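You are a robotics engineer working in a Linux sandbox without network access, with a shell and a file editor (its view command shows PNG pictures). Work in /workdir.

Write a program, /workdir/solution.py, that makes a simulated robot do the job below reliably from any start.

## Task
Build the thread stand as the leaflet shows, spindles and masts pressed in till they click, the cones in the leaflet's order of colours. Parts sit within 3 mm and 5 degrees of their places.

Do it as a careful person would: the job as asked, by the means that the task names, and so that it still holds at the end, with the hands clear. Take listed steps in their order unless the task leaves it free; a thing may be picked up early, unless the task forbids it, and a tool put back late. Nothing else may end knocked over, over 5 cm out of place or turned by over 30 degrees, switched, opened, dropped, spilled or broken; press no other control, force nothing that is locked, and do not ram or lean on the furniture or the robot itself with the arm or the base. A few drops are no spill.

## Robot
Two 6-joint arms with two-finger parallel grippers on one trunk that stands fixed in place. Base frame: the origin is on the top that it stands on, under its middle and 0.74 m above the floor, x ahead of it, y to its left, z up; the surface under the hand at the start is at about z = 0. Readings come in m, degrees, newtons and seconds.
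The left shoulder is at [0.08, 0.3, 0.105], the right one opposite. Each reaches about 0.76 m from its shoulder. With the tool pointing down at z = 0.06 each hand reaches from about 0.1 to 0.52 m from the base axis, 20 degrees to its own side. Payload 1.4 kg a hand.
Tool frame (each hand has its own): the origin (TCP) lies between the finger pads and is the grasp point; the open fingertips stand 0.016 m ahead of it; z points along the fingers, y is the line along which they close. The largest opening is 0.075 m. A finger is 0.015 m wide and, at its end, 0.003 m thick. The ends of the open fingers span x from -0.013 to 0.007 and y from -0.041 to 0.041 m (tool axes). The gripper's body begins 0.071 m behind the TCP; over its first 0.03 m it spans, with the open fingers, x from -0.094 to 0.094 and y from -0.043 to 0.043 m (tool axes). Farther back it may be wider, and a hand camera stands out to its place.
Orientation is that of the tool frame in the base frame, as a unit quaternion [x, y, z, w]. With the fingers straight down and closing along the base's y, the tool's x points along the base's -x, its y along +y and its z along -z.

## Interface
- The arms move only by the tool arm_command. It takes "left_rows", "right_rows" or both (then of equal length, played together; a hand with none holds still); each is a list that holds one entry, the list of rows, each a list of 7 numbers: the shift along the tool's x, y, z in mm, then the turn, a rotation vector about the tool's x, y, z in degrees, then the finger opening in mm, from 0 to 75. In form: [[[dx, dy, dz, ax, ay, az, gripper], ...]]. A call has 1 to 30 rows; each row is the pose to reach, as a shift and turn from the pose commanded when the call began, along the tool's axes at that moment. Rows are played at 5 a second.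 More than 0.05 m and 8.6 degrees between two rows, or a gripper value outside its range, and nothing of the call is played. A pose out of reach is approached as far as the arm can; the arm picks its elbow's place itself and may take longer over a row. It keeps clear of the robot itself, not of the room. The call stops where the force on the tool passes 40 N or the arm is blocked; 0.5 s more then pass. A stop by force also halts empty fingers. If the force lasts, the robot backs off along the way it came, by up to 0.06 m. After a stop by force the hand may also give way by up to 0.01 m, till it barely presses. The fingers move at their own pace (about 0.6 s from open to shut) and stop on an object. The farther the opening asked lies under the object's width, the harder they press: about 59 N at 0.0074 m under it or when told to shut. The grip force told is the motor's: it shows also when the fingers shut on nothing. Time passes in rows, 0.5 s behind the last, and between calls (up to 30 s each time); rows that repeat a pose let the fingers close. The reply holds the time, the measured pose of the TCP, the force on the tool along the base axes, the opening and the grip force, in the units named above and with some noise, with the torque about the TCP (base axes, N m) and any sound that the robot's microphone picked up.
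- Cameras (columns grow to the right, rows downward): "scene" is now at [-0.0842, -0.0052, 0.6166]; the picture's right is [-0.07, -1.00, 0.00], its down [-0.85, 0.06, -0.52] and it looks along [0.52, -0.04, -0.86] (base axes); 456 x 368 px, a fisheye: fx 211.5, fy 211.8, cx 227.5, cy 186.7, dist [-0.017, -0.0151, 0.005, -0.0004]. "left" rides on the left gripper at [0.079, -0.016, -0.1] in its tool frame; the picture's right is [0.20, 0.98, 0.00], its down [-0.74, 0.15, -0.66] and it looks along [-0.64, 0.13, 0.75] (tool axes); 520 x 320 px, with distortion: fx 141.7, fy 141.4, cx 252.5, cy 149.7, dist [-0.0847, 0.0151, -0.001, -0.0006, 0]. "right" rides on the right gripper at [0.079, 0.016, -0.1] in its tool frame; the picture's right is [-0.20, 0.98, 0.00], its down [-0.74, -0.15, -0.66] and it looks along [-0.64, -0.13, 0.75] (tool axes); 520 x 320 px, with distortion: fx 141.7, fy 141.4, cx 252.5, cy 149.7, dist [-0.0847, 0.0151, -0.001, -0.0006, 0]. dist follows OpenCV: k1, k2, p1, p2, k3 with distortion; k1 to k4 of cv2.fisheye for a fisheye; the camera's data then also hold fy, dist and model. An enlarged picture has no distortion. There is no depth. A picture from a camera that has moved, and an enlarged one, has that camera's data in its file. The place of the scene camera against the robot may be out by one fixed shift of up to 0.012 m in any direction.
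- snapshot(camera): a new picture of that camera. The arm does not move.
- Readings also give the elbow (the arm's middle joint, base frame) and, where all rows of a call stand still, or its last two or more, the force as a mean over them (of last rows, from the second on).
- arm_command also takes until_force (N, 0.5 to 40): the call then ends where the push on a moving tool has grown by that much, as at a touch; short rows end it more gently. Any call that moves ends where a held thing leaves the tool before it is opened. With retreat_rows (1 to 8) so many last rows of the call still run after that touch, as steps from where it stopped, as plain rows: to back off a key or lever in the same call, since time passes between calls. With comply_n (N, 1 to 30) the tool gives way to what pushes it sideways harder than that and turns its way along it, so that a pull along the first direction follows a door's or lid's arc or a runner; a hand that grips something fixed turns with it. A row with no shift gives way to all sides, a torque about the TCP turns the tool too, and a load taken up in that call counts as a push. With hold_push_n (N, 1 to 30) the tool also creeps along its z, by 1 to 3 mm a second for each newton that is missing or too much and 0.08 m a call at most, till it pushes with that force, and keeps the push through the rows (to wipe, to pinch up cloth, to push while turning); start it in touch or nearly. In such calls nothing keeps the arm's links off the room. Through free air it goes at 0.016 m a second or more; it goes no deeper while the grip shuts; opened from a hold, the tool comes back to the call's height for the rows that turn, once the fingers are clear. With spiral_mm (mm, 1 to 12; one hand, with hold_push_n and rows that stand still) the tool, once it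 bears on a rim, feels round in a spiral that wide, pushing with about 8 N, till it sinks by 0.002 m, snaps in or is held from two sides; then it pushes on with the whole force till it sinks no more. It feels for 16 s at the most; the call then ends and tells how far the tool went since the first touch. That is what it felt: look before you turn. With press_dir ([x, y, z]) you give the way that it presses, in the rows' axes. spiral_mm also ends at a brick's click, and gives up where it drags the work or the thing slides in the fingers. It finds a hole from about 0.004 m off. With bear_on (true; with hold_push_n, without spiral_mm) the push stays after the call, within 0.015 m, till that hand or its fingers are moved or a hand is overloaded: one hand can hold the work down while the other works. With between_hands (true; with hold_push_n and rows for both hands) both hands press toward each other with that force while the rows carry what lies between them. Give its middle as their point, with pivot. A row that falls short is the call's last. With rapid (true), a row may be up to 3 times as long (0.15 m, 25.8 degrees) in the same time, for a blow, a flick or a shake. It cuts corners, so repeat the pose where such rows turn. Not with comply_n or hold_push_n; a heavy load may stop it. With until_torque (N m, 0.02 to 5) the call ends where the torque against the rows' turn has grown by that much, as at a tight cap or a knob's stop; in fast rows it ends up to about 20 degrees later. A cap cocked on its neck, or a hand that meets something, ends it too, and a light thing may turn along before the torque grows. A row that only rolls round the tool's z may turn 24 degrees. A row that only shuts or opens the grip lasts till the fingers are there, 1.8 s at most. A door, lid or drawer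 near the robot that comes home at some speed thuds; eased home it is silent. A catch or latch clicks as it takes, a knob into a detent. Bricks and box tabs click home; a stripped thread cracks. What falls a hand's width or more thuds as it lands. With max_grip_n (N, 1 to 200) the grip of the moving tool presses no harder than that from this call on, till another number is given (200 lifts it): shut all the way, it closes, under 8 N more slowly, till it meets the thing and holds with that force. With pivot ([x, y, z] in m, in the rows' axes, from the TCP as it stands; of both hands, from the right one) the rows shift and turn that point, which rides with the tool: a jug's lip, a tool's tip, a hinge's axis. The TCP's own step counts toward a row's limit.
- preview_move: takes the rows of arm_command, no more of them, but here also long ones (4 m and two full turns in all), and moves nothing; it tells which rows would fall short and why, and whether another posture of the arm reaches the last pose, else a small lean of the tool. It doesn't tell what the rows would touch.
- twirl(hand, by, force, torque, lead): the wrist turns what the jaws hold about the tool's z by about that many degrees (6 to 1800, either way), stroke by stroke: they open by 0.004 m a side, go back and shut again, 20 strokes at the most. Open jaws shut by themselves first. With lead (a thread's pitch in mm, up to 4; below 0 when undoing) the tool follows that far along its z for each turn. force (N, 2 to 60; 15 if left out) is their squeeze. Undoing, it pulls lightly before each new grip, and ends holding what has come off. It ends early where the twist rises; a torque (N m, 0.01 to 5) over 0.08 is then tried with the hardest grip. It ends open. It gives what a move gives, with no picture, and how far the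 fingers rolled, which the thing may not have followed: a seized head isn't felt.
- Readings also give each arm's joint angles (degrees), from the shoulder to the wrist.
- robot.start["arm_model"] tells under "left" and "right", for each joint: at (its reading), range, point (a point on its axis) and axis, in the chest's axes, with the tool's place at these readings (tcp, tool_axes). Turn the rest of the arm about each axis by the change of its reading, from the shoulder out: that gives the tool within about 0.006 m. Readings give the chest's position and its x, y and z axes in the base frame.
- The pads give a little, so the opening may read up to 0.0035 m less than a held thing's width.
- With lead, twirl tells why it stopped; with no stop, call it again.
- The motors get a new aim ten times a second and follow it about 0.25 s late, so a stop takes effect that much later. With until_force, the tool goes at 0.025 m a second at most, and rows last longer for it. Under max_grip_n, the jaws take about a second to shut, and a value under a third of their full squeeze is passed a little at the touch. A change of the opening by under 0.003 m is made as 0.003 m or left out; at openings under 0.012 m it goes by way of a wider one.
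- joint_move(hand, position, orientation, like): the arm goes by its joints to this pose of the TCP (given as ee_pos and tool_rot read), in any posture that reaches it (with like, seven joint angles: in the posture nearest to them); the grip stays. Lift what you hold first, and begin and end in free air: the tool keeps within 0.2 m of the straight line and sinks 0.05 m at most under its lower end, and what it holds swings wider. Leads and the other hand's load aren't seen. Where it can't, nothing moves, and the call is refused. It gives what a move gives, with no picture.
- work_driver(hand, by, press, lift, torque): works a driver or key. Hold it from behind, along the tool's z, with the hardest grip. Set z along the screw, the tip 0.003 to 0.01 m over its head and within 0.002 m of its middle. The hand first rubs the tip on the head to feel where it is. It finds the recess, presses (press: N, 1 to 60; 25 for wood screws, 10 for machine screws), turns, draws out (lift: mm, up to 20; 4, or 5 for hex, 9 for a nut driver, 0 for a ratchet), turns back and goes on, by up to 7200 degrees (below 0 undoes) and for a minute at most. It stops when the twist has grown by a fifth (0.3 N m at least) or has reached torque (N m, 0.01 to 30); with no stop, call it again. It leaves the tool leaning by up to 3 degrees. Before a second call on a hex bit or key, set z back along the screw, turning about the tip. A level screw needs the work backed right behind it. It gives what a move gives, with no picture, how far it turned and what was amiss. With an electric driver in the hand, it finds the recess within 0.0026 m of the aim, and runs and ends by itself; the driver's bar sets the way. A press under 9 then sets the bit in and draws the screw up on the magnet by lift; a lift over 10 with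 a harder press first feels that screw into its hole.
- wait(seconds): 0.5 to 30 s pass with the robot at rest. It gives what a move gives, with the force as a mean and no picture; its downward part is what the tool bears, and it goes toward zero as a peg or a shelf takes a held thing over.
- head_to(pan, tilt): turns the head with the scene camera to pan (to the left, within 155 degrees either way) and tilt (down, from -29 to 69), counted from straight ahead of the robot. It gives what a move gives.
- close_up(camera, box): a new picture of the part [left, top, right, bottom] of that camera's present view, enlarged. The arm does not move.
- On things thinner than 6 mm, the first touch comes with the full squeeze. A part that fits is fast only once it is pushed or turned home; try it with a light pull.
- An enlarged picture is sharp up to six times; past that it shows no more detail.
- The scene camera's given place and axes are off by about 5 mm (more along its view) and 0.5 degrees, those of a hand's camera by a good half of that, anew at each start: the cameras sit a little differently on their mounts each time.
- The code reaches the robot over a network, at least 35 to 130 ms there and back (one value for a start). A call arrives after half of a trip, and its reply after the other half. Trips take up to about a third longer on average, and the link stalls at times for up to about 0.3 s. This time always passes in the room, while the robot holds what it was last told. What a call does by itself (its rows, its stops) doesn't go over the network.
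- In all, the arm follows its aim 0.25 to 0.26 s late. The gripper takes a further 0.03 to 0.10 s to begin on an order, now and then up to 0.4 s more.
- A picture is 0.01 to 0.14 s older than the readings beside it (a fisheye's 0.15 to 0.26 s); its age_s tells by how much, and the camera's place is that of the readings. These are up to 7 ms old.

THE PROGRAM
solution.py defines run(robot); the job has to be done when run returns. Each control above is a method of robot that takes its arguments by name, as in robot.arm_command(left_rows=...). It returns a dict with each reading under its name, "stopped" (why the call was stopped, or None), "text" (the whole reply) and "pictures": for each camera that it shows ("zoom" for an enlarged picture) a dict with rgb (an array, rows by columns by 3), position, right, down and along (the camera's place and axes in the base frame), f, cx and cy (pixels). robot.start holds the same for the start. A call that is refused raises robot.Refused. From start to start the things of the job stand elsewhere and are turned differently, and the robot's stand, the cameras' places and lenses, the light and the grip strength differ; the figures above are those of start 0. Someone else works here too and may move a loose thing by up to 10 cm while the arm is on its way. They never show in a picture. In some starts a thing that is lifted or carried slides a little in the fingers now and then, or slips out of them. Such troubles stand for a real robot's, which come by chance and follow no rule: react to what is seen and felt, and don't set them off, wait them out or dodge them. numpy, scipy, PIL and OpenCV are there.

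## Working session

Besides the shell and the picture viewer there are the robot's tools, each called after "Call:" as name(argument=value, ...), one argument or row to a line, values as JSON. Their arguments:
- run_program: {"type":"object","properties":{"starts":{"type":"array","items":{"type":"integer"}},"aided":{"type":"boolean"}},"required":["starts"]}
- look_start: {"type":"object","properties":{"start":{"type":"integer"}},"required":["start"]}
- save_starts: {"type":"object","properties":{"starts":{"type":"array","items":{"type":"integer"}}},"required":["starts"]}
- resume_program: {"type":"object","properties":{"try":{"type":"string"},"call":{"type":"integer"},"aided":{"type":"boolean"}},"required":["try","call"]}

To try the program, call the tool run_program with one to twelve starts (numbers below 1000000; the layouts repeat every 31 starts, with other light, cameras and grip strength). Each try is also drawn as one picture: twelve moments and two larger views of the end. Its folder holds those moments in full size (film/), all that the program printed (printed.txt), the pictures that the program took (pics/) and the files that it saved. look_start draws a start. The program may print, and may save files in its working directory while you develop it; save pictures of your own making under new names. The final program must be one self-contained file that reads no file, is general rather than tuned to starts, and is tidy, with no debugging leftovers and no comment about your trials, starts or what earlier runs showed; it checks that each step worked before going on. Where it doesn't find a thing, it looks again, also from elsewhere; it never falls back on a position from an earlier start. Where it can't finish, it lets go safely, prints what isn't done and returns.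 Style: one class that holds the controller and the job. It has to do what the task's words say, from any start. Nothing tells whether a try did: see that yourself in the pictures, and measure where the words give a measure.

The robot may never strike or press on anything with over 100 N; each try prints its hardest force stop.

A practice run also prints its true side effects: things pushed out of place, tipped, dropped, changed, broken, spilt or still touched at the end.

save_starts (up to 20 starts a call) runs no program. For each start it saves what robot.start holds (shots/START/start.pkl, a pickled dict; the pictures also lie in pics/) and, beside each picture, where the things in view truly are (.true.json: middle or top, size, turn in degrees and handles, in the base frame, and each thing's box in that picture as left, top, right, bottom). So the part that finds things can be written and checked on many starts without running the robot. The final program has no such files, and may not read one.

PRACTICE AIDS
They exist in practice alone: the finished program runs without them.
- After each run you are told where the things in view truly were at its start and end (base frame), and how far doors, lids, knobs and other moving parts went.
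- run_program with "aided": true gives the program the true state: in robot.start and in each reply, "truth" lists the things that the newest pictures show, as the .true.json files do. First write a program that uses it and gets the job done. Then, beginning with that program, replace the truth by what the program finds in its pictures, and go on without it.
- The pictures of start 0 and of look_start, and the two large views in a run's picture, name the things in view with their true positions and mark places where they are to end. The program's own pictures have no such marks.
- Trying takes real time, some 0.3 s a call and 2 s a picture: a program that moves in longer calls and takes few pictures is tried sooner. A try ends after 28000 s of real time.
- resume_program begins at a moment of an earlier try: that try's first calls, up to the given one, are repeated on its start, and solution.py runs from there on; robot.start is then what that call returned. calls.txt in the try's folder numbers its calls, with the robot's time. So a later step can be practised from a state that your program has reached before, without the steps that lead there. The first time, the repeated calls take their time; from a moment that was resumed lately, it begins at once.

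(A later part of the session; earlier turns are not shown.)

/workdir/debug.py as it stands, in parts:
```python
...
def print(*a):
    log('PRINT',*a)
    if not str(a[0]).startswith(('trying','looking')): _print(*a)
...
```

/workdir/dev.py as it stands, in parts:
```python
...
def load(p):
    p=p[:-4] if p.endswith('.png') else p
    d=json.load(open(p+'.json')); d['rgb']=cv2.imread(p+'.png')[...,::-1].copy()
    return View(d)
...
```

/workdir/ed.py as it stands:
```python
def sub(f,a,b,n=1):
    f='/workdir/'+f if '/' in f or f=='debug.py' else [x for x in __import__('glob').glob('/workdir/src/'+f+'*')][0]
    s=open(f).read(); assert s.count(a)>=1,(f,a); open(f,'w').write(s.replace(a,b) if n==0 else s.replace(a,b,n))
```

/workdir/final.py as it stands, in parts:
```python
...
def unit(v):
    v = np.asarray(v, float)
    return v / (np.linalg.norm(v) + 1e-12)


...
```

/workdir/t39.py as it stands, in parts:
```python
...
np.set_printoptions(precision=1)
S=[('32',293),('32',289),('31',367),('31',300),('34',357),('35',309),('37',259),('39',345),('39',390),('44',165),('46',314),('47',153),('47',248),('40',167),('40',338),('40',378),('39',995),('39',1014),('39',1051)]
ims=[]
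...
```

```bash
cd /workdir && cat src/60_plan.py src/40_shapes.py
```

```text
# ---------------------------------------------------------------- planning

GRIP_HEIGHTS = {'spindle': (0.066, 0.082, 0.05), 'mast': (0.115, 0.135, 0.08), 'holder': (0.024, 0.032, 0.04),
                'cone': (0.06, 0.07, 0.05, 0.036, 0.022)}
FRICTION = np.array([0.2, 0.5, 0.5, 0.35, 0.4, 0.4])
JERK = np.array([0.12, 0.25, 0.35, 0.12, 0.08, 0.08])
SHOULDER = np.eye(6)[1]
WEIGHT = {'spindle': 0.2, 'mast': 1.0, 'holder': 0.15, 'cone': 0.85, 'bar': 1.1}
STIFFNESS = np.array([80.0, 80.0, 80.0, 10.0, 10.0, 10.0])
ALLOWANCE = {'ground': 0.008, 'robot': -0.019}
NEVER = 60.0


@lru_cache(maxsize=None)
def hand_points(hand, millimetres):
    solids = hand_solids(hand, millimetres / 1000)
    return np.vstack([s.surface(0.007 if k in (0, 3) else 0.014) for k, s in enumerate(solids)])


def clearances(P, obstacles, enough=0.03):
    """For each set of points in P, its least distance from the obstacles."""
    x, y, z = across = np.ascontiguousarray(P.reshape(-1, 3).T)
    gaps, lowest, highest = np.full(len(x), enough), across.min(1), across.max(1)
    boxes = np.array([thing.box for thing in obstacles]) + [[-enough], [enough]]
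    for k in np.flatnonzero(((boxes[:, 0] < highest) & (boxes[:, 1] > lowest)).all(1)):
        (x0, y0, z0), (x1, y1, z1) = boxes[k]
        near = np.flatnonzero((x > x0) & (x < x1) & (y > y0) & (y < y1) & (z > z0) & (z < z1))
        if len(near):
            distances = obstacles[k].distance(across[:, near].T)
            if obstacles[k].kind == 'ground':
                distances = np.minimum(distances, 3 * distances)
            gaps[near] = np.minimum(gaps[near], distances + ALLOWANCE.get(obstacles[k].kind, 0))
    return gaps.reshape(P.shape[:2]).min(1)


def room_along(hand, joints, points, obstacles):
    """The room that the arm and the points on its tool have at each of these postures."""
    T, bends, axes = arm_chain(hand, joints)
    P = points @ T[:, :3, :3].transpose(0, 2, 1) + T[:, None, :3, 3]
    wrist = bends[:, 4:5] + axes[:, 4:5] * [[0], [0.065]]
    bones = np.concatenate([np.linspace(bends[:, 2], bends[:, 3], 6, axis=1), wrist], axis=1)
    upper, Q = (bends[:, 2] - bends[:, 1]) / UPPER_ARM, P - bends[:, None, 1]
    along = (Q @ upper[..., None])[..., 0]
    aside = np.sqrt(np.maximum(np.einsum('ijk,ijk->ij', Q, Q) - along ** 2, 0))
    own = corner_distance(aside - 0.068, abs(along - UPPER_ARM / 2) - UPPER_ARM / 2 - 0.034).min(1) - 0.006
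    return np.min([clearances(P, obstacles, 0.04), clearances(bones, obstacles, 0.09) - 0.045, own], axis=0)


class Grip:
    """A way to hold a part: the tool's pose in the part's frame, the width between the pads, and its cost."""

    def __init__(self, T, width, cost=0.0):
        self.T, self.width, self.cost = T, width, cost
        self.camera_below = T[2, 0] < 0.05

    def eased(self):
        """A holder rights itself, so a hand that leans far may let it go on the edge of its flange."""
        toward = unit(self.T[:3, 2] * [1, 1, 0])
        tip = np.clip(angle_between(self.T[:3, 2], -UP) - 35, 0, 30)
        return Grip(pose(0.02 * toward, turn(cross(UP, toward), tip)) @ pose(-0.02 * toward) @ self.T, self.width)


def grip_depths(kind, lean):
    """How far ahead of the TCP the part's axis may pass. A tapered part bears on the fingers' ends, and a lying
    rod is pinched by their very corners."""
    if kind == 'holder':
        return [0.01]
    if kind == 'cone':
        return [0, 0.007] if abs(lean) > 45 else [0.007]
    if abs(lean) > 45:
        ahead = np.sign(lean) * tool_axes(0, lean)[0]
        return [0.016 + (max(-0.010 * ahead[0], 0.005 * ahead[0]) - 0.0028) / ahead[2]]
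    return [0, 0.01] if abs(lean) > 25 else [0]


@lru_cache(maxsize=None)
def grips(kind):
    part, found = Thing(kind, np.eye(4)), []
    if kind == 'bar':
        for roll, width in ((0, 0.022), (90, 0.012), (270, 0.012)):
            for lean, depth, along in product(range(-40, 41, 5), (0.005, 0.010), 0.029 * np.arange(-3, 4)):
                T = pose(part.middle + [0, along, 0], turn([0, 1, 0], roll) @ tool_axes(90, lean)) @ pose([0, 0, -depth])
                found.append(Grip(T, width, (lean / 30) ** 2 + 50 * depth + 35 * abs(along) + (3 if roll else 0)))
    else:
        leans = [*range(-130, -60, 10), *range(-60, 70, 5), *range(70, 141, 10)]
        for (rank, height), lean in product(enumerate(GRIP_HEIGHTS[kind]), leans):
            depths = grip_depths(kind, lean) if rank < 2 or abs(lean) > 45 else []
            for depth in depths:
                T = pose([0, 0, height], tool_axes(0, lean)) @ pose([0 if kind in RODS else 0.002, 0, -depth])
                solid = next(s for s in part.solids if s.z1 > height - 0.006)
                width = 2 * np.interp(height - 0.006, [solid.z0, solid.z1], [solid.r0, solid.r1])
                awkward = min(((abs(lean) - 10) / 20) ** 2, 1 + abs(lean) / 50)
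                found.append(Grip(T, width, awkward + 0.5 * rank + 60 * (depth - depths[0]) + (lean < 0)))
    body = np.vstack([s.surface(0.01) for hand in SIDE for s in hand_solids(hand, 0)[6:]])
    return sorted((g for g in found if part.distance(apply(g.T, body)).min() > 0.008), key=lambda g: g.cost)


def pushing(hand, q, point, force):
    """The joint command under which the soft arm, standing at q, pushes `point` of its tool down."""
    T, points, axes = arm_chain(hand, q)
    lever = (T[..., :3, :3] @ point + T[..., :3, 3])[..., None, :] - points
    return q - np.degrees((axes[..., 0] * lever[..., 1] - axes[..., 1] * lever[..., 0]) * force / STIFFNESS)


def bearing(arm, q):
    """The joint command under which the arm stays at q with what it holds."""
    return pushing(arm.hand, q, arm.held.centre, -WEIGHT[arm.held.kind]) if arm.held else q


def posture_costs(arm, T, push=None):
    """How awkward the arm is at each of these tool poses; `push` is a point of the tool that has to press."""
    q = joints_for(arm.hand, T) - np.degrees(arm.x[:6])
    margin = joint_margin(q)
    if push is not None:
        margin = np.minimum(margin, joint_margin(pushing(arm.hand, q, push, 25)))
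    costs = np.maximum(0, (9 - margin) / 4) ** 2 + (q[..., 4] / 50) ** 2 + (q[..., 5] / 70) ** 2
    return np.where(margin < 2.5, NEVER, costs)


# A pose T of the tool at its work, with the straight way `free` by which the open hand comes or leaves, the
# straight way `carry` by which it brings or lifts the part, and the slot that it serves.
Way = namedtuple('Way', 'cost T free carry opening slot')
Plan = namedtuple('Plan', 'cost arm part grip take put targets')


def sight_costs(arm, T, foot, eye):
    """Aiming needs the part's foot in plain view of the scene camera, and the hand's camera to look across."""
    P, place = hand_points(arm.hand, 20) - foot, apply(T[0], foot)
    aside = np.sqrt(((P * P).sum(1) - (unit(eye - place) @ T[:, :3, :3] @ P.T) ** 2).min(1))
    across = abs(wrap(heading(place - eye) - heading(place - (T @ arm.mount)[:, :3, 3]), 180))
    return 3 * np.clip((0.025 - aside) / 0.02, 0, 1) + 1.5 * np.clip((65 - across) / 40, 0, 1)


def crowding_cost(room):
    return max(0, (0.013 - room) / 0.004) ** 2 + max(0, -room / 0.001)


def best_way(arm, part, grip, carry, obstacles, bound=NEVER, eye=None, press=False):
    """The cheapest way to have the part, where it is, in this grip. `eye` is to see the part's foot."""
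    foot, lying = inverse(grip.T)[:3, 3], part.kind != 'bar' and part.lean > 45
    spins = np.arange(0, 360, 180 if part.kind == 'bar' else 10)
    if lying:
        spins = heading(-part.T[2, :3]) - heading(grip.T[:3, 2]) + np.array([0, -8, 8])
    T = part.T @ pose(np.zeros(3), about(2, np.radians(spins))) @ grip.T
    costs = np.where(T[:, 2, 2] < 0.2, posture_costs(arm, T, foot if press else None), NEVER)
    T, costs = T[costs < bound], costs[costs < bound]
    if len(T) == 0:
        return None
    frees = np.array([-0.075 * T[:, :3, 2], np.tile(0.07 * UP, (len(T), 1))])
    costs = np.maximum(costs, posture_costs(arm, shifted(T, carry)))
    costs = np.maximum(costs, posture_costs(arm, shifted(T, frees))) + [[0], [0.2]] + lying * (T[:, 2, 1] / 0.2) ** 2
    costs[1, abs(T[:, 2, 1]) > 0.3] = NEVER
    for S in arm.shunned:
        costs += 3 * ((np.linalg.norm(T[:, :3, 3] - S[:3, 3], axis=1) < 0.025) & ((T * S)[:, :3, :3].sum((1, 2)) > 2.93))
    if eye is not None and part.kind != 'bar':
        costs += sight_costs(arm, T, foot, eye - 0.7 * carry)

    @lru_cache(maxsize=None)
    def room(k, opening, way=None):
        steps = [0 * carry] if way is None else [*np.outer((0.15, 0.3, 0.5, 0.75, 1), frees[way, k]),
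                                                 *np.outer((0.3, 0.65, 1), carry)]
        joints = joints_for(arm.hand, shifted(T[k], np.array(steps)))
        return room_along(arm.hand, joints, hand_points(arm.hand, round(opening * 1000)), obstacles).min()

    best = None
    for way, k in zip(*np.unravel_index(np.argsort(costs, axis=None), costs.shape)):
        for extra, spare in ((0, 0.024), (0.4, 0.015), (1.5, 0.009)):
            cost, opening = costs[way, k] + extra, min(grip.width + spare, 0.075)
            if cost >= bound or room(k, opening) < -0.015:
                break
            if cost + crowding_cost(room(k, opening)) < bound:
                cost += crowding_cost(min(room(k, opening), room(k, opening, way)))
                if cost < bound:
                    best, bound = Way(cost, T[k], frees[way, k], carry, opening, None), cost
    return best


def raised(hand, T, height):
    """Joints for the tool this much higher, leaning outward as far as it must to reach."""
    outward = unit(cross(T[:3, 3] - arm_foot(hand), UP))
    leans = Rot.from_rotvec(np.outer(np.radians(np.arange(0, 61, 5)), outward)).as_matrix()
    q = joints_for(hand, pose(T[:3, 3] + height * UP, leans @ T[:3, :3]))
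    return np.clip(q[np.argmax(np.minimum(joint_margin(q), 6))], JOINT_LOW + 2, JOINT_HIGH - 2)


def through(hand, postures):
    """Postures in short steps from the first through the others."""
    path = [postures[0]]
    for a, b in zip(postures, postures[1:]):
        distance, angle = gap(tool_pose(hand, a), tool_pose(hand, b))
        count = int(max(distance / 0.025, angle / 6, abs(b - a).max() / 5)) + 1
        path += list(np.linspace(a, b, count + 1)[1:])


def route(hand, start, goal, points, obstacles):
    """Postures from one tool pose to another that keep clear of the obstacles, or as clear as can be."""
    a, b = (joints_for(hand, T) for T in (start, goal))
    heights = (0, 0.03, 0.07, 0.12, 0.18)
    vias = [[raised(hand, T, h) for T, h in ((start, i), (goal, j)) if h]
            for i, j in sorted(product(heights, heights), key=sum)]
    random = np.random.default_rng(0)
    for _ in range(60):
        ends = vias[random.integers(len(heights) ** 2)]
        middle = raised(hand, tool_pose(hand, (a + b) / 2 + random.normal(size=6) * 18), random.uniform(0, 0.2))
        vias.append(ends[:1] + [middle] + ends[1:])
    best = (np.inf, None)
    for via in vias:
        path = through(hand, [a, *via, b])
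        room, gone = room_along(hand, path, points, obstacles), np.arange(len(path))
        wanted = np.minimum(0.028, np.minimum(room[0] + 0.004 * gone, room[-1] + 0.004 * gone[::-1]))
        lack = (wanted - room).max()
        if lack < best[0]:
            best = (lack, path)
        if lack < 0.003:
            break
    return best[1]


# ---------------------------------------------------------------- solids

def corner_distance(a, b):
    """The signed distance from a solid, given those from two of its faces that meet squarely."""
    return np.sqrt(np.maximum(a, 0) ** 2 + np.maximum(b, 0) ** 2) + np.minimum(np.maximum(a, b), 0)


class Round:
    """A cone's frustum round the z axis."""

    def __init__(self, z0, r0, z1, r1):
        self.z0, self.r0, self.z1, self.r1 = z0, r0, z1, r1
        self.corners = np.vstack([self.ring(z0, r0, 40), self.ring(z1, r1, 40)])

    @staticmethod
    def ring(z, r, n):
        a = np.arange(n) * 2 * np.pi / n
        return np.c_[r * np.cos(a), r * np.sin(a), np.full(n, z)]

    def distance(self, p):
        x, y, z = p[..., 0], p[..., 1], p[..., 2]
        side = np.sqrt(x * x + y * y) - np.interp(z, (self.z0, self.z1), (self.r0, self.r1))
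        return corner_distance(side, np.maximum(self.z0 - z, z - self.z1))

    def surface(self, step):
        t = np.linspace(0, 1, int((self.z1 - self.z0) / step) + 2)
        return np.vstack([self.ring(z, r, int(6.3 * r / step) + 3)
                          for z, r in zip(self.z0 + t * (self.z1 - self.z0), self.r0 + t * (self.r1 - self.r0))])


class Block:
    """A box, given by its spans along x, y and z. With `end` its section changes along z to those spans."""

    def __init__(self, x, y, z, end=None):
        self.low, self.high = np.array([x, y, z], float).T
        self.corners = np.array([[a, b, c] for c, (xs, ys) in zip(z, ((x, y), end or (x, y))) for a in xs for b in ys])

    def distance(self, p):
        x, y, z = (np.maximum(self.low[k] - p[..., k], p[..., k] - self.high[k]) for k in range(3))
        return corner_distance(corner_distance(x, y), z)

    def surface(self, step):
        points = self.corners.reshape(2, 2, 2, 3)
        for axis in range(3):
            a, b = np.take(points, [0], axis), np.take(points, [1], axis)
            count = int(np.linalg.norm(b - a, axis=-1).max() / step) + 2
            points = np.concatenate([a + t * (b - a) for t in np.linspace(0, 1, count)], axis)
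        outer = np.ones(points.shape[:3], bool)
        outer[1:-1, 1:-1, 1:-1] = False
        return points[outer]


def lathe(*profile):
    """Frusta through a profile of (height, radius) in mm."""
    return [Round(*np.array([*a, *b]) / 1000) for a, b in zip(profile, profile[1:]) if b[0] > a[0]]


class Thing:
    """Convex solids at a pose. A part's frame has its origin in the middle of its foot, and z up."""

    def __init__(self, kind, T, solids=None, colour=None):
        self.kind, self.T = kind, T
        self.match, self.seen, self.drift = 0.0, 0.0, np.zeros(3)
        self.solids = SHAPES[kind] if solids is None else solids
        self.colour = colour or COLOUR_OF.get(kind)
        self.corners = np.vstack([s.corners for s in self.solids])
        self.middle = (self.corners.min(0) + self.corners.max(0)) / 2
        self.centre = apply(T, self.middle)
        self.radius = np.linalg.norm(self.corners - self.middle, axis=1).max()
        self.height = self.corners[:, 2].max()
        self.outline = apply(T, self.corners)
        self.box = np.array([self.outline.min(0), self.outline.max(0)])

    def at(self, T):
        return Thing(self.kind, T, self.solids, self.colour)

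    @property
    def lean(self):
        return angle_between(self.T[:3, 2], UP)

    def distance(self, P):
        p = (P - self.T[:3, 3]) @ self.T[:3, :3]
        return np.min([s.distance(p) for s in self.solids], axis=0)

    def surface(self, step):
        return np.vstack([s.surface(step) for s in self.solids])

    def points(self, step=0.02):
        """Points all over it, in the room."""
        return apply(self.T, self.surface(step))

    def turned(self, axis, degrees):
        """The thing turned about its middle, round an axis of its own."""
        return self.at(self.T @ pose(self.middle, turn(axis, degrees)) @ pose(-self.middle))


SHAPES = {
    'spindle': lathe((0, 2.1), (1.5, 3), (96, 3), (101, 1.2)),
    'mast': lathe((0, 2), (3, 4), (16, 4), (16, 5.5), (150, 5.5), (150, 2.7), (164, 2.7), (168, 1)),
    'holder': lathe((0, 20.6), (4, 20.6), (4, 14), (50, 8.3)),
    'cone': lathe((0, 16.5), (8, 16), (8, 22), (86, 15.7), (86, 6.5), (95, 5.7)),
    'bar': [Block((-0.011, 0.011), (-0.168, 0.168), (0, 0.012))],
    'base': [Block((-0.066, BASE_BACK), (-BASE_HALF, BASE_HALF), (MAT_Z - BASE_Z, 0))],
    'rack': [Block((-0.149, 0.149), (-0.03, 0.03), (0, 0.032))],
}
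COLOUR_OF = {'spindle': 'steel', 'mast': 'steel', 'holder': 'black', 'bar': 'navy', 'rack': 'wood'}


def hand_solids(hand, width):
    """The gripper in its tool frame: two fingers of three pieces each, then the body and the camera."""
    solids = []
    for s in (1, -1):
        def section(back, thickness):
            return (-back, 0.005), tuple(sorted([s * width / 2, s * (width / 2 + thickness)]))
        solids += [Block(*section(0.049, 0.010), (-0.02, 0.016), section(0.010, 0.003)),
                   Block(*section(0.090, 0.028), (-0.05, -0.02), section(0.049, 0.010)),
                   Block(*section(0.090, 0.028), (-0.071, -0.05))]
    lens = -0.017 * SIDE[hand]
    return solids + [Block((-0.094, 0.008), (-0.048, 0.048), (-0.092, -0.071)),
                     Block((-0.076, -0.012), (-0.032, 0.032), (-0.19, -0.092)),
                     Block((-0.015, 0.075), (-0.007 + min(lens, 0), 0.007 + max(lens, 0)), (-0.125, -0.102)),
                     Block((0.069, 0.103), (lens - 0.015, lens + 0.015), (-0.122, -0.088))]


def link(a, b, radius):
    """A rod from point a to point b."""
    length = np.linalg.norm(b - a)
    return Thing('robot', pose(a, swing(UP, b - a)), [Round(-radius / 2, radius, length + radius / 2, radius)])


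def arm_links(hand, q):
    points = arm_chain(hand, q)[1]
    foot = Thing('robot', pose(points[0] * [1, 1, 0]), [Block((-0.045, 0.045), (-0.11, 0.11), (0, 0.018)),
                                                        Round(0, 0.065, 0.13, 0.065)])
    elbow = points[2] + 0.03 * unit(points[2] - points[1])
    return [foot, link(points[1], elbow, 0.068), link(points[2], points[3], 0.06), link(points[3], points[4], 0.045)]


HEAD_POST = [Thing('robot', np.eye(4), [Round(0, 0.058, 0.05, 0.05)]), link(np.zeros(3), np.array([-0.09, 0, 0.4]), 0.028)]
```

```bash
cd /workdir && cat mk.sh ed.py debug.py x_drop.py t36.py dev.py | head -330
```

```text
cd /workdir; cat src/*.py > final.py; if [ "$1" = final ]; then cp final.py solution.py; else cat final.py debug.py $1 > solution.py; fi; python3 -m py_compile solution.py; wc -l final.py
def sub(f,a,b,n=1):
    f='/workdir/'+f if '/' in f or f=='debug.py' else [x for x in __import__('glob').glob('/workdir/src/'+f+'*')][0]
    s=open(f).read(); assert s.count(a)>=1,(f,a); open(f,'w').write(s.replace(a,b) if n==0 else s.replace(a,b,n))


# ======== practice only
import os,time,pickle,traceback
np.set_printoptions(precision=1,suppress=True,linewidth=220)
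LOG=open('log.txt','w'); os.makedirs('dbg',exist_ok=True); NC=[0]; NP=[0]; JOB=[None]; CTX=['']; DYN=[]
def log(*a): LOG.write('%4d '%NC[0]+' '.join(' '.join(str(x).split()) if isinstance(x,np.ndarray) else str(x) for x in a)+'\n'); LOG.flush()
_print=print
def print(*a):
    log('PRINT',*a)
    if not str(a[0]).startswith(('trying','looking')): _print(*a)
ArmState.force=np.zeros(3)
class Rob:
    def __init__(s,r): s.r=r; s.start=r.start; s.Refused=r.Refused; s.truth=None
    def __getattr__(s,n):
        f=getattr(s.r,n)
        def g(**k):
            NC[0]+=1
            if NC[0]==CAP: raise RuntimeError('call cap')
            r=f(**k)
            if 'truth' in r: s.truth=r['truth']
            if 'left_force' in r:
                for a in JOB[0].arms: a.force=np.array(r[a.hand+'_force'])
            if n not in('close_up','snapshot'):
                ex=[l for l in r['text'].split('\n') if l and not l.startswith(('left_','right_','chest','head ','clock','right joints','left joints','stops so far'))]
                if ex or r['stopped']: log('   TEXT',str(ex)[:200],'w',r['left_gripper_width'],r['right_gripper_width'])
            return r
        return g
def _draw(view,thing,im,col):
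    for s in thing.solids:
        p=apply(inverse(view.T)@thing.T,s.corners)
        if p[:,2].min()<0.01: continue
        uv=view.project(apply(thing.T,s.corners))
        cv2.polylines(im,[np.round(cv2.convexHull(uv.astype(np.float32))*16).astype(np.int32)],True,col,1,cv2.LINE_AA,4)
def pack(v): return ({k:x for k,x in v.data.items() if k!='rgb'},cv2.imencode('.jpg',v.rgb,[1,98])[1],v.T,v.white,[(c.T,[s.corners for s in c.solids]) for c in v.cover])
def packt(L): return [(o.kind,o.colour,o.T) for o in L]
_fit=fit
def fit(thing,views,spread,others=(),levels=3):
    f=_fit(thing,views,spread,others,levels)
    if CTX[0]=='inspect' and levels==2: log('   insp',thing.kind,'d',(f.centre-thing.centre)*1000,'lean %.1f match %.2f seen %.2f'%(f.lean,f.match,f.seen))
    if levels==3 and views:
        ims=[]
        for v in views:
            im=v.rgb.copy(); _draw(v,f,im,(255,0,255)); c=np.zeros((456,im.shape[1],3),np.uint8); c[:im.shape[0]]=im; ims.append(c)
        NP[0]+=1; name='dbg/%04d_%03d_%s'%(NC[0],NP[0],thing.kind)
        cv2.imwrite(name+'.jpg',np.hstack(ims)[...,::-1])
        if KEEP: pickle.dump((packt([thing,f]),spread,packt(others),[pack(v) for v in views]),open(name+'.pkl','wb'))
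        d=difference(f.T,thing.T); log('   fit',thing.kind,'d',d[:3]*1000,np.degrees(d[3:]),'m %.2f s %.2f'%(f.match,f.seen),'dr',f.drift*1000,'nv',len(views),'c',f.centre*1000,'lean %.1f'%f.lean,terr(f))
    return f
KEEP=True; CAP=1500
NAMES={'spindle':'spindle','mast':'mast','holder':'cone holder','cone':'machine cone','bar':'guide bar'}
def terr(f):
    T=JOB[0].robot.truth
    if not T or not hasattr(JOB[0],'to_true'): return ''
    c=apply(JOB[0].to_true,f.centre); L=[(np.linalg.norm(np.array(t['centre'])-c),t) for t in T if t['name']==NAMES.get(f.kind)]
    if not L: return ''
    e,t=min(L,key=lambda x:x[0]); return 'TE %s %s'%(' '.join(str((c-t['centre'])*1000).split()),t['tilt']) if e<0.04 else 'TE none'
def wrapm(name,pre=None,post=None):
    f=getattr(Job,name)
    def g(s,*a,**k):
        if pre: pre(s,*a,**k)
        t=time.process_time()
        r=f(s,*a,**k)
        if post: post(s,r,time.process_time()-t,*a,**k)
        return r
    setattr(Job,name,g)
def hd(T): return 'p%s hd %.0f tilt %.0f'%(' '.join(str((T[:3,3]*1000).round()).split()),heading(T[:3,2]),angle_between(T[:3,2],-UP))
def true_base(T):
    b=[t for t in T or [] if t['name']=='stand base']
    return pose([*b[0]['centre'][:2],0.03],turn(UP,b[0]['yaw']+90))@pose([0.0087,0,0]) if b else None
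def pbase(s,r,t):
    tb=true_base(s.robot.truth or s.robot.start.get('truth'))
    if tb is not None: s.to_true=tb@inverse(s.base)
    log('base',s.base[:3,3]*1000,heading(s.base[:3,0]))
wrapm('find_base',post=pbase)
wrapm('calibrate_mount',post=lambda s,r,t,a:log('mount',a.hand,(a.mount-a.given_mount)[:3,3]*1000))
wrapm('read_leaflet',post=lambda s,r,t:log('colours',r))
wrapm('search',post=lambda s,r,t,o,a,k,c,n:[log('found',f.kind,f.colour,f.centre*1000,'lean %.0f match %.2f seen %.2f'%(f.lean,f.match,f.seen),terr(f)) for f in r])
wrapm('search_rods',pre=lambda s,a:B0.update(l=list(s.loose)),post=lambda s,r,t,a:[log('found',f.kind,f.centre*1000,'lean %.0f match %.2f seen %.2f'%(f.lean,f.match,f.seen),terr(f),'%.0fs'%t) for f in s.loose if not any(f is o for o in B0['l'])])
def pplan(r): return 'cost %.1f %s %s lean %.0f grip %.0f/%.0f | take %.1f %s open %.0f | put %.1f %s'%(r.cost,r.arm.hand,' '.join(str((r.part.centre*1000).round()).split()),r.part.lean,angle_between(r.grip.T[:3,2],-UP),r.grip.T[2,3]*1000,r.take.cost,hd(r.take.T),r.take.opening*1000,r.put.cost,hd(r.put.T))
wrapm('choose',post=lambda s,r,t,sl:log('=== ',r.part.kind,r.part.colour,'->',r.put.slot.name,'%.0fs'%t,pplan(r)))
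wrapm('regain_step',post=lambda s,r,t,a:log('  resync',a.hand,a.in_step))
wrapm('hover',pre=lambda s,a,*x:log('  hover',a.hand,x))
B0={}
wrapm('track_base',pre=lambda s,**k:B0.update(b=s.base),post=lambda s,r,t,**k:log('  track FAILED') if s.base is B0['b'] else log('  track',difference(s.base,B0['b'])[[0,1,5]]*1000) if abs(difference(s.base,B0['b'])).max()>0.0015 else None)
wrapm('register',pre=lambda s,a:B0.update(t=a.tool),post=lambda s,r,t,a:log('  reg',r,(a.tool-B0['t'])[:3,3]*1000,'%.0f'%getattr(a,'surprise',0)))
wrapm('settle',pre=lambda s,*a:B0.update(n=NC[0]),post=lambda s,r,t,a,T,P,tol:log('  settle',NC[0]-B0['n'],((apply(T,P)-apply(a.tool,P))*1000).ravel()))
def pglide(s,r,t,a,T,*x):
    P=s.guiding_points(a) if a.held else np.zeros((1,3)); log('  glide',T[:3,3]*1000,'err',((apply(a.tool,P)-apply(T,P))*1000).ravel(),'F',a.force,'w %.1f'%(a.width*1000))
wrapm('glide',post=pglide)
wrapm('travel',post=lambda s,r,t,a,T:log('  travel',a.hand,hd(T),'err',(a.tool-T)[:3,3]*1000,'%.1fs'%t))
wrapm('set_fingers',post=lambda s,r,t,a,o,**k:log('  fingers %.1f'%(a.width*1000)))
def pdip(s,r,t,a,*x):
    log('  dip',AIMED[0],'->',offs(s,a))
def offs(s,a):
    sl,way=AIMED[1:]; P=s.guiding_points(a); return ((apply(a.tool,P)-apply(shifted(s.tool_for(a,s.base@sl.T,way.T),sl.entry*UP),P))*1000).ravel()
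AIMED=[0,0,0]
def paim(s,r,t,a,sl,way,*x): AIMED[1:]=sl,way; AIMED[0]=offs(s,a)
wrapm('dip',post=pdip); wrapm('aim',post=paim)
wrapm('on_pins',post=lambda s,r,t,sl,d:log('  pins',(apply(r,MAST_HOLES)-apply(s.base@sl.T,MAST_HOLES))[:,:2].ravel()*1000))
wrapm('aim',pre=lambda s,a,sl,*x:log('  AIM',sl.name))
def ppress(s,r,t,a,*x,**k):
    import sys
    fr=sys._getframe(); names=[]
    while fr: names.append(fr.f_code.co_name); fr=fr.f_back
    DYN.append((NC[0],a.hand,joints_for(a.hand,a.command),a.q.copy(),a.sense.copy(),a.held and (a.held.kind,a.held.centre),[n for n in names if n in('settle','glide','travel','press','insert','aim','take','put','set_fingers')],a.in_step,a.force))
    if isinstance(CTX[0],Slot): sl=CTX[0]; log('   press',(apply(a.tool,s.guiding_points(a))[0]-(s.base@sl.T)[:3,3])*1000,'F',a.force,'w %.1f'%(a.width*1000))
wrapm('play',post=ppress)
wrapm('press',pre=lambda s,a,sl,*x:CTX.__setitem__(0,sl),post=lambda *a:CTX.__setitem__(0,''))
wrapm('stand_clear',pre=lambda s,a:CTX.__setitem__(0,''))
wrapm('inspect',pre=lambda s:CTX.__setitem__(0,'inspect'),post=lambda *a:CTX.__setitem__(0,''))
def report(job):
    r=job.robot.snapshot(camera='scene'); tb=true_base(r.get('truth'))
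    if tb is not None:
        log('END',' | '.join('%s %s %s'%(t['name'].split()[-1],' '.join(str((apply(inverse(tb),t['centre'])*1000).round()).split()),t['tilt']) for t in r['truth'] if t['name'] in NAMES.values()))
    pickle.dump(DYN,open('dyn.pkl','wb'))
def run(robot):
    job=JOB[0]=Job(Rob(robot))
    try: job.run()
    except Exception: log(traceback.format_exc()); _print('CRASH',traceback.format_exc()[-150:])
    report(job)
ROUNDS=30

# ---- practice: let go of chosen parts on the way, to exercise the recovery
_travel=Job.travel; SEEN={}
_rng=np.random.default_rng(int(time.time()*1000)%100000+os.getpid())
def travel(s,arm,T):
    if arm.held:
        k=arm.held.kind
        if id(CUR[0])!=CUR[1]:
            CUR[1]=id(CUR[0]); SEEN[k]=SEEN.get(k,0)+1
            if SEEN[k] in DROPS.get(k,()):
                points=np.vstack([hand_points(arm.hand,round(1000*arm.width)),apply(arm.held.T,arm.held.surface(0.008))])
                path=route(arm.hand,arm.tool,T,points,s.obstacles()); n=max(2,int(len(path)*_rng.uniform(0.05,0.95)))
                s.follow(arm,[tool_pose(arm.hand,q) for q in path[1:n]])
                log('PRINT FORCED DROP',k,hd(arm.tool)); arm.held=None; arm.opening=arm.width+0.012
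                try: s.play(arm,[arm.command]*4)
                except Hitch: pass
                arm.opening=0.0; arm.halted=True
                raise Hitch('the held thing left the tool (forced)')
    return _travel(s,arm,T)
Job.travel=travel
CUR=[None,None]; KEEPP=[]
wrapm('take',pre=lambda s,p:(KEEPP.append(p),CUR.__setitem__(0,p)))
DROPS={'spindle':(2,5),'holder':(3,),'cone':(2,),'mast':(2,),'bar':(1,)}; CAP=2400; ROUNDS=50
from dev import *
def straight(v,th,px=0.00015,w=0.009,ext=0.012):
    ax=th.T[:3,2]; side=unit(cross(ax,v.eye-th.centre))
    P=th.centre+np.arange(-th.height/2-ext,th.height/2+ext,px)[None,:,None]*ax+np.arange(-w,w,px)[:,None,None]*side
    return cv2.remap(v.rgb,v.project(P).astype(np.float32),None,cv2.INTER_CUBIC)
if __name__=='__main__':
  ims=[]
  for a in sys.argv[1:]:
    run,call=a.split(':'); F=fitfile(run,int(call))[-1]
    for v in F[3]: ims.append(straight(v,F[0][1]))
  W=max(i.shape[1] for i in ims)
  save('m',np.vstack([np.pad(i,((0,2),(0,W-i.shape[1]),(0,0))) for i in ims]))
import glob,json,pickle,sys,os
for f in sorted(glob.glob('/workdir/src/[1-6]*.py')): exec(compile(open(f).read(),f,'exec'))
from mont import mont
np.set_printoptions(precision=4,suppress=True,linewidth=200)
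def load(p):
    p=p[:-4] if p.endswith('.png') else p
    d=json.load(open(p+'.json')); d['rgb']=cv2.imread(p+'.png')[...,::-1].copy()
    return View(d)
def save(name,im,scale=1):
    im=np.clip(im,0,255).astype(np.uint8)
    if im.ndim==3: im=im[...,::-1]
    if scale!=1: im=cv2.resize(im,None,fx=scale,fy=scale,interpolation=cv2.INTER_CUBIC)
    cv2.imwrite('/workdir/view/'+name+'.png',im)
def last(k=1): return sorted(glob.glob('/workdir/runs/*'))[-k]
def survey_log(s,run='008'):
    d=pickle.load(open(f'/workdir/runs/{run}_start{s}/log.pkl','rb'))
    t=[t for t in d['truth'] if t['name']=='stand base'][0]
    base=pose([*t['centre'][:2],0.03],turn(UP,t['yaw']+90))@pose([0.0095,0,0])
    g=sight_base(View(d['base']),base,0.04)
    return d,base,g.view.T
def draw(view,thing,im,k=1,col=(255,0,255)):
    for s in thing.solids:
        uv=(view.project(apply(thing.T,s.corners))+0.5)*k-0.5
        cv2.polylines(im,[np.round(cv2.convexHull(uv.astype(np.float32))*16).astype(np.int32)],True,col,1,cv2.LINE_AA,4)
def crop(view,things,k=4,pad=10,size=None,lines=True):
    im=cv2.resize(view.rgb,None,fx=k,fy=k,interpolation=cv2.INTER_CUBIC)
    if lines:
        for t in things: draw(view,t,im,k)
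    uv=view.project(things[0].outline); lo=np.maximum((uv.min(0)-pad)*k,0).astype(int); hi=((uv.max(0)+pad)*k).astype(int)
    return im[lo[1]:hi[1],lo[0]:hi[0],::-1].copy()
def picname(run,call):
    """file of the picture that call number `call` of the run took"""
    names=[l.split()[-1] for l in open(f'/workdir/runs/{run}/calls.txt') if l[:1].isdigit()]
    k=sum(n in('close_up','snapshot') for n in names[:call])
    return sorted(glob.glob(f'/workdir/runs/{run}/pics/*.png'),key=lambda f:int(f.split('/')[-1].split('_')[0]))[3:][k-1]
def pics(run,calls,cols=2,scale=1.0): mont([picname(run,c) for c in calls],'/workdir/view/m.png',cols,scale)
def unpack(p):
    d,jpg,T,white,cover=p; d=dict(d); d['rgb']=cv2.imdecode(jpg,1); v=View(d,T,white)
    class S:
        def __init__(s,c): s.corners=c
    v.cover=[Thing('robot',T,[S(c) for c in cs]) for T,cs in cover]; return v
def fitfile(run,call):
    f=sorted(glob.glob(f'/workdir/runs/{run}/dbg/{call:04d}_*.pkl'))
    out=[]
    for p in f:
        th,spread,others,views=pickle.load(open(p,'rb')); mk=lambda L:[Thing(k,T,colour=c) for k,c,T in L if k in SHAPES]
        out.append((mk(th),spread,mk(others),[unpack(v) for v in views]))
    return out
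def regcases(run,which='False'):
    L=open(f'/workdir/runs/{run}/log.txt').read().split('\n'); base=None
    for l in L:
        w=l.replace('[',' ').replace(']',' ').split()
        if len(w)>1 and w[1]=='base': base=pose(np.array(w[2:5],float)/1000,turn(UP,float(w[5])))
        if len(w)>2 and w[1]=='track' and w[2]!='FAILED': base=nudged(base,np.array([float(w[2]),float(w[3]),0,0,0,float(w[4])])/1000)
        if len(w)>2 and w[1]=='reg' and w[2]==which:
            n=int(w[0]); F=fitfile(run,n+2)
            if F and len(F[0][3])==2:
                v=F[0][3][0]; p=load(picname(run,n))
                if np.allclose(p.data['position'],v.data['position'],atol=3e-4): yield n,View(p.data,v.T,v.white),base,F[0][0][0]
```

```bash
cd /workdir && cat src/50_fit.py
```

```text
# ---------------------------------------------------------------- fitting solids to pictures

THREADS = ('red', 'yellow', 'blue', 'white', 'green')


def above(x, limit, width):
    return np.clip(0.5 + (x - limit) / (2 * width), 0, 1)


def likeness(view, colour):
    """For each pixel, how well it agrees with a colour (0 to 1)."""
    if colour not in view.maps:
        n = np.log((cv2.GaussianBlur(view.rgb.astype(np.float32), (0, 0), 1.0) + 3) / (np.float32(view.white) + 3))
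        a, b, light = n[..., 0] - n[..., 1], n[..., 2] - n[..., 1], n.max(-1)
        tests = {'red': [(a + b, 0.25, 0.1), (a, 0.3, 0.08)],
                 'yellow': [(-a - b, 0.22, 0.08), (a, 0.04, 0.05), (-b, 0.38, 0.08)],
                 'green': [(-a, -0.02, 0.05), (-b, 0.2, 0.08)],
                 'blue': [(a + b, 0.27, 0.06), (b, 0.3, 0.08)],
                 'navy': [(-a - b, -0.33, 0.05), (b - a, 0.22, 0.08)],
                 'white': [(a - b, -0.2, 0.05), (b - a, -0.15, 0.05), (-abs(a + b), -0.15, 0.05), (light, -1.0, 0.1)],
                 'black': [(a - b, -0.22, 0.06), (b - a, -0.17, 0.06), (-abs(a + b), -0.2, 0.06), (-light, 0.85, 0.2)],
                 'wood': [(a, 0.195, 0.025), (-b, 0.2, 0.04), (b, -0.55, 0.05)]}
        view.maps[colour] = np.min([above(*test) for test in tests[colour]], axis=0).astype(np.float32)
    return view.maps[colour]


def silhouette(view, things, grow=0.0):
    mask = np.zeros((view.h, view.w), np.uint8)
    for thing in things:
        for solid in thing.solids:
            p = apply(inverse(view.T) @ thing.T, solid.corners)
            if p[:, 2].max() > 0.02:
                uv = p[:, :2] / np.maximum(p[:, 2:], 0.01) * view.f + view.c
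                hull = cv2.convexHull(np.round(uv * 4).astype(np.int32))
                cv2.fillConvexPoly(mask, hull, 1, shift=2)
    return cv2.dilate(mask, disc(grow)) if grow else mask


def hidden(view, thing, others):
    """The pixels where the robot or other things may stand before this one."""
    toward = (view.eye - thing.centre) * [1, 1, 0]
    before = [o for o in others if o.kind in SHAPES and o.kind not in ('base', 'rack')
              and (o.centre - thing.centre) @ toward > 0.005 * np.linalg.norm(toward)]
    return silhouette(view, view.cover + before, 0.0012 / max(view.pixel_size(thing.centre), 1e-4))


def painted(thing):
    """The solids that have the thing's colour: a cone's card tube has not."""
    return thing.solids[1:2] if thing.kind == 'cone' else thing.solids


def contour(view, thing, count):
    """Points on the thing's outline in the picture: places in the room, pixels, outward normals."""
    starts, ends, normals = [], [], []
    for solid in painted(thing):
        P = apply(thing.T, solid.corners)
        uv = view.project(P)
        ring = cv2.convexHull(uv.astype(np.float32), returnPoints=False).ravel()
        side = uv[np.roll(ring, -1)] - uv[ring]
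        starts.append(P[ring])
        ends.append(P[np.roll(ring, -1)])
        normals.append(np.c_[side[:, 1], -side[:, 0]])
    starts, ends, normals = np.vstack(starts), np.vstack(ends), np.vstack(normals)
    lengths = np.linalg.norm(normals, axis=1) + 1e-9
    share = np.r_[0, np.cumsum(lengths)]
    at = np.interp((np.arange(count) + 0.5) / count * share[-1], share, np.arange(len(share)))
    k = np.minimum(at.astype(int), len(lengths) - 1)
    P, normals = starts[k] + (at - k)[:, None] * (ends[k] - starts[k]), normals[k] / lengths[k, None]
    uv = view.project(P)
    outer = sample(silhouette(view, [thing]), (uv + 2.2 * normals)[None])[0] < 0.3
    return P[outer], uv[outer], normals[outer]


def evidence(view, thing, uv, normals, step, half, mask):
    """For each outline point and each step along its normal, how much it looks like the thing's edge."""
    offsets = np.arange(-half - 5, half + 6) * step
    along = np.array([-2, -1, 0, 1, 2])[:, None, None, None] * np.c_[-normals[:, 1], normals[:, 0]][:, None]
    width = max(1.0, 0.0007 / view.pixel_size(thing.centre))
    at = uv[:, None] + offsets[:, None] * normals[:, None] + along * width
    image = cv2.GaussianBlur(view.rgb.astype(np.float32), (0, 0), max(0.6, 0.6 * step))
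    rgb = sample(image, at).mean(0)
    change = np.linalg.norm(np.gradient(rgb, axis=1), axis=-1) / min(step, 1.0)
    level = ndimage.uniform_filter1d(rgb.mean(-1), 7, axis=1) + 25
    table = change / (ndimage.maximum_filter1d(change, 7, axis=1) + 0.035 * level)
    if thing.colour != 'steel':
        own = ndimage.uniform_filter1d(sample(likeness(view, thing.colour), at).mean(0), 5, axis=1)
        inside, outside = np.roll(own, 3, axis=1), np.roll(own, -3, axis=1)
        table = 0.55 * table * inside * (1 - 0.6 * outside) + 0.55 * (inside - outside)
    blind = (sample(mask, at[2]) > 0.2) | (at[2] < 1).any(-1) | (at[2] > [view.w - 2, view.h - 2]).any(-1)
    blind = ndimage.maximum_filter1d(blind, 3, axis=1)
    return table[:, 5:-5], ~blind[:, 5:-5]


def motions(shift, turns, axes=np.eye(3), about=None, centre=None):
    """Rows of small motions: shifts (m) along and turns (degrees) round the axes, for `fit`."""
    rows = np.zeros((6, 6))
    rows[:3, :3], rows[3:, 3:] = (axes * shift).T, (axes * np.radians(turns)).T
    if about is not None:
        rows[3:, :3] = np.cross(rows[3:, 3:], centre - about)
    return rows[abs(rows).sum(1) > 0]


def fit(thing, views, spread, others=(), levels=3):
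    """The thing where its outline lies best in the views. `spread` holds the motions of its middle that are
    likely, one deviation each. The result's `match` tells how well it fits, `seen` how much of it shows, and
    `drift` how far off it appears in the view that has `doubts`."""
    random = np.random.default_rng(0)
    masks = [hidden(view, thing, others) for view in views]
    middle = thing.T @ pose(thing.middle)
    spreads = [np.vstack([spread, np.c_[view.doubts, np.zeros((3, 3))]]) for view in views]
    x, half = np.zeros(len(spread) + 3), 36

    def moved(motion):
        return thing.at(nudged(middle, motion) @ pose(-thing.middle))

    for width in (1.0, 0.3, 0.1)[:levels]:
        tables, slopes, shown, weights = [], [], [], []
        for view, mask, likely in zip(views, masks, spreads):
            now = moved(x @ likely)
            P, uv, normals = contour(view, now, 150)
            moves = likely[:, None, :3] + np.cross(likely[:, None, 3:], P - now.centre)
            slope = ((view.project(P + 0.05 * moves) - uv) * normals).sum(-1) / 0.05
            step = max(0.5, 3 * width * np.linalg.norm(slope, axis=0).max(initial=0) / half)
            table, visible = evidence(view, now, uv, normals, step, half, mask)
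            for other in others:
                if other.kind in ('base', 'rack') and thing.colour == 'steel':
                    visible[other.distance(P) < 0] = False
            if visible[:, half].sum() < 6:
                continue
            sector = (np.arctan2(normals[:, 1], normals[:, 0]) / np.pi * 5 + 5).astype(int)
            weight = np.bincount(sector)[sector] ** -0.4
            tables.append(np.where(visible, table, 0.25 if thing.colour == 'steel' else 0.3))
            slopes.append(slope / step)
            shown.append(visible)
            weights.append(weight / weight.sum())
        if not tables:
            return moved(x[:-3] @ spread)
        table, slope, weight = np.vstack(tables), np.hstack(slopes), np.concatenate(weights)
        table[:, [0, -1]] = 0
        rows = np.arange(len(table)) * table.shape[1]
        pool = np.zeros((1, len(x)))
        for size in 1.3 * width * 0.62 ** np.arange(10):
            steps = random.normal(size=(900, len(x))) * size * (random.random((900, len(x))) < 0.6) * slope.any(1)
            pool = np.vstack([pool, pool[random.integers(len(pool), size=900)] + steps])
            at = np.clip(pool @ slope + half, 0, 2 * half - 1e-3)
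            cell, flat = at.astype(int), table.ravel()
            values = flat[rows + cell] * (cell + 1 - at) + flat[rows + cell + 1] * (at - cell)
            order = np.argsort(((x + pool) ** 2).sum(1) / 2 - 60 * values @ weight)
            pool = pool[order[:24]]
        visible = np.vstack(shown)[np.arange(len(table)), np.round(at[order[0]]).astype(int)] * weight
        x = x + pool[0]
    now = moved(x[:-3] @ spread)
    now.drift = x[-3:] @ sum(view.doubts for view in views)
    now.match, now.seen = values[order[0]] @ visible / (visible.sum() + 0.05), visible.sum() / len(views)
    return now
```

```bash
cd /workdir && python3 - <<'E'
from ed import sub
sub('10','return v / (np.linalg.norm(v) + 1e-12)','return v / (np.linalg.norm(v, axis=-1, keepdims=True) + 1e-12)')
sub('./t39.py',"('47',248),","")
E
python3 t39.py
```

```text
32 293 spindle 0.4s old [ 2.4  1.4 -4.6] new [-0.   0.6  0. ] z 9.0 lean 90.0 m 0.83 dir 0.18 0.39
32 289 spindle 0.4s old [ 4.8  3.4 -6.1] new [0.4 0.  0. ] z 9.0 lean 90.0 m 0.82 dir 0.12 0.58
31 367 spindle 0.2s old [-3.4  2.9  3.1] new [-0.1  0.3  0. ] z 3.0 lean 90.0 m 0.89 dir 0.16 0.49
31 300 spindle 0.3s old [ 0.2 -2.1 -1. ] new [-2.3  0.5  0.1] z 33.0 lean 90.0 m 0.59 dir 0.20 0.45
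34 357 spindle 0.2s old [-1.8  0.6  2.5] new [-2.6  1.3  2. ] z 41.0 lean 89.9 m 0.75 dir 0.29 0.64
35 309 spindle 0.3s old [-0.5  1.2  1.7] new [-1.1  0.2  0. ] z 9.0 lean 90.0 m 0.76 dir 0.13 0.58
37 259 spindle 0.3s old [nan nan nan] new [nan nan nan] z 33.0 lean 90.0 m 0.78 dir 0.19 0.40
39 345 spindle 0.3s old [-0.1 -2.2 -7.6] new [-1.3 -0.3  0.6] z 26.6 lean 68.9 m 0.80 dir 0.39 0.13
39 390 spindle 0.3s old [-2.5 -0.1 -0.6] new [-1.4 -0.9  0. ] z 3.0 lean 90.0 m 0.79 dir 0.38 0.20
44 165 spindle 0.3s old [ 1.1 -0.  -2. ] new [-0.7  0.3 -0. ] z 33.0 lean 90.0 m 0.70 dir 0.22 0.35
46 314 spindle 0.3s old [ 1.5 -2.1 -0.4] new [-1.3  0.5  2. ] z 41.0 lean 90.0 m 0.85 dir 0.16 0.63
47 153 spindle 0.3s old [ 2.4  1.1 -1.8] new [0.2 0.5 0.1] z 33.0 lean 90.0 m 0.69 dir 0.12 0.46
40 167 spindle 0.3s old [ 2.1  0.  -0.8] new [-2.3  0.1  0. ] z 33.0 lean 90.0 m 0.57 dir 0.14 0.69
40 338 spindle 0.2s old [-0.2 -0.3  3. ] new [-0.6  1.  -0. ] z 3.0 lean 90.0 m 0.88 dir 0.16 0.50
40 378 spindle 0.2s old [-2.3  1.9  2.4] new [-0.8  1.1 -0. ] z 3.0 lean 90.0 m 0.86 dir 0.17 0.53
39 995 mast 0.5s old [nan nan nan] new [nan nan nan] z 11.6 lean 90.0 m 0.79 dir 0.58 0.63
39 1014 mast 0.4s old [nan nan nan] new [nan nan nan] z 11.5 lean 90.0 m 0.48 dir 0.51 0.52
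39 1051 mast 0.5s old [nan nan nan] new [nan nan nan] z 11.5 lean 90.0 m 0.77 dir 0.59 0.59
```

```bash
cd /workdir && python3 - <<'E'
import json,glob
f=sorted(glob.glob('shots/*/pics/*scene.true.json'))[0]
d=json.load(open(f)); d=d if isinstance(d,list) else d.get('things',d)
for t in d: print({k:v for k,v in t.items() if k!='box'})
E
grep -n "TE" runs/017_start34/log.txt | sed -n 1,400p | grep -E "^[0-9]+: ?3[45][0-9]" | head; grep -n "TE" runs/017_start46/log.txt | grep -E "^[0-9]+: ?31[0-9]" | head
```

```text
{'name': 'stand base', 'centre': [0.362, -0.108, 0.018], 'size': [0.34, 0.113, 0.024], 'yaw': -90.0, 'tilt': 0, 'foot_top_z': [0.006, 0.03]}
{'name': 'cone holder', 'centre': [0.479, 0.06, 0.031], 'size': [0.042, 0.042, 0.05], 'yaw': 14.0, 'tilt': 0, 'foot_top_z': [0.006, 0.056]}
{'name': 'machine cone', 'centre': [0.205, 0.073, 0.054], 'size': [0.046, 0.044, 0.095], 'yaw': 69.0, 'tilt': 0, 'foot_top_z': [0.006, 0.101]}
{'name': 'cone holder', 'centre': [0.483, -0.034, 0.031], 'size': [0.042, 0.042, 0.05], 'yaw': 0.0, 'tilt': 0, 'foot_top_z': [0.006, 0.056]}
{'name': 'machine cone', 'centre': [0.354, 0.225, 0.054], 'size': [0.046, 0.044, 0.095], 'yaw': 32.0, 'tilt': 0, 'foot_top_z': [0.006, 0.101]}
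{'name': 'cone holder', 'centre': [0.177, -0.208, 0.028], 'size': [0.042, 0.042, 0.05], 'yaw': -135.0, 'tilt': 10, 'foot_top_z': [-0.002, 0.058]}
{'name': 'machine cone', 'centre': [0.208, 0.205, 0.054], 'size': [0.046, 0.044, 0.095], 'yaw': 154.0, 'tilt': 0, 'foot_top_z': [0.006, 0.101]}
{'name': 'cone holder', 'centre': [0.496, -0.106, 0.031], 'size': [0.042, 0.042, 0.05], 'yaw': 115.0, 'tilt': 0, 'foot_top_z': [0.006, 0.056]}
{'name': 'machine cone', 'centre': [0.338, 0.127, 0.054], 'size': [0.046, 0.044, 0.095], 'yaw': 150.0, 'tilt': 0, 'foot_top_z': [0.006, 0.101]}
{'name': 'cone holder', 'centre': [0.468, -0.217, 0.031], 'size': [0.042, 0.042, 0.05], 'yaw': -156.0, 'tilt': 0, 'foot_top_z': [0.006, 0.056]}
{'name': 'machine cone', 'centre': [0.461, 0.208, 0.054], 'size': [0.046, 0.044, 0.095], 'yaw': 71.0, 'tilt': 0, 'foot_top_z': [0.006, 0.101]}
{'name': 'guide bar', 'centre': [0.285, -0.067, 0.017], 'size': [0.336, 0.022, 0.012], 'yaw': -90.0, 'tilt': 90, 'foot_top_z': [0.006, 0.028]}
{'name': 'spindle', 'centre': [0.248, -0.359, 0.071], 'size': [0.006, 0.006, 0.101], 'yaw': 0.0, 'tilt': 0, 'foot_top_z': [0.02, 0.121]}
{'name': 'spindle', 'centre': [0.29, -0.356, 0.071], 'size': [0.006, 0.006, 0.101], 'yaw': 0.0, 'tilt': 4, 'foot_top_z': [0.02, 0.121]}
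{'name': 'spindle', 'centre': [0.332, -0.355, 0.07], 'size': [0.006, 0.006, 0.101], 'yaw': -1.0, 'tilt': 5, 'foot_top_z': [0.02, 0.121]}
{'name': 'mast', 'centre': [0.452, -0.362, 0.104], 'size': [0.011, 0.011, 0.168], 'yaw': 0.0, 'tilt': 6, 'foot_top_z': [0.02, 0.188]}
254: 357    fit spindle d [ 0.3 1.9 -0.4] [-0. 0. -1.] m 0.66 s 0.35 dr [0. 0. 0.] nv 2 c [ 234. -336.7 41.2] lean 89.3 TE [-1.7 0.5 2.2] 90
255: 357    fit spindle d [ 0.2 1.9 -0.2] [ 0.7 -0. -1. ] m 0.65 s 0.35 dr [0. 0. 0.] nv 2 c [ 233.8 -336.6 41.4] lean 89.2 TE [-1.9 0.6 2.4] 90
256: 357    fit spindle d [0. 0. 0.] [0. 0. 0.] m 0.65 s 0.35 dr [0. 0. 0.] nv 2 c [ 233.8 -336.6 41.4] lean 89.2 TE [-1.9 0.6 2.4] 90
245: 310 found spindle [ 341. -327.1 9.1] lean 90 match 0.65 seen 1.00 TE none 6s
249: 314    fit spindle d [ 0.8 -0.7 -0.9] [-0.2 0.6 0. ] m 0.58 s 1.00 dr [ 0. -0.6 -0.8] nv 2 c [ 254.3 -346.8 39.7] lean 90.5 TE [ 0.9 -1.5 0.7] 90
250: 314    fit spindle d [ 1.3 -1. -1.9] [-2.6 2.3 -0.2] m 0.58 s 0.85 dr [-0.3 -1. -0.7] nv 2 c [ 254.7 -347.2 39. ] lean 90.2 TE [ 1.3 -1.9 -0. ] 90
251: 314    fit spindle d [ 0.2 -0.1 -0.4] [ 0.3 -0.2 0. ] m 0.59 s 0.84 dr [-1.1 -0.3 0. ] nv 2 c [ 254.9 -347.3 38.6] lean 90.2 TE [ 1.6 -2. -0.4] 90
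```

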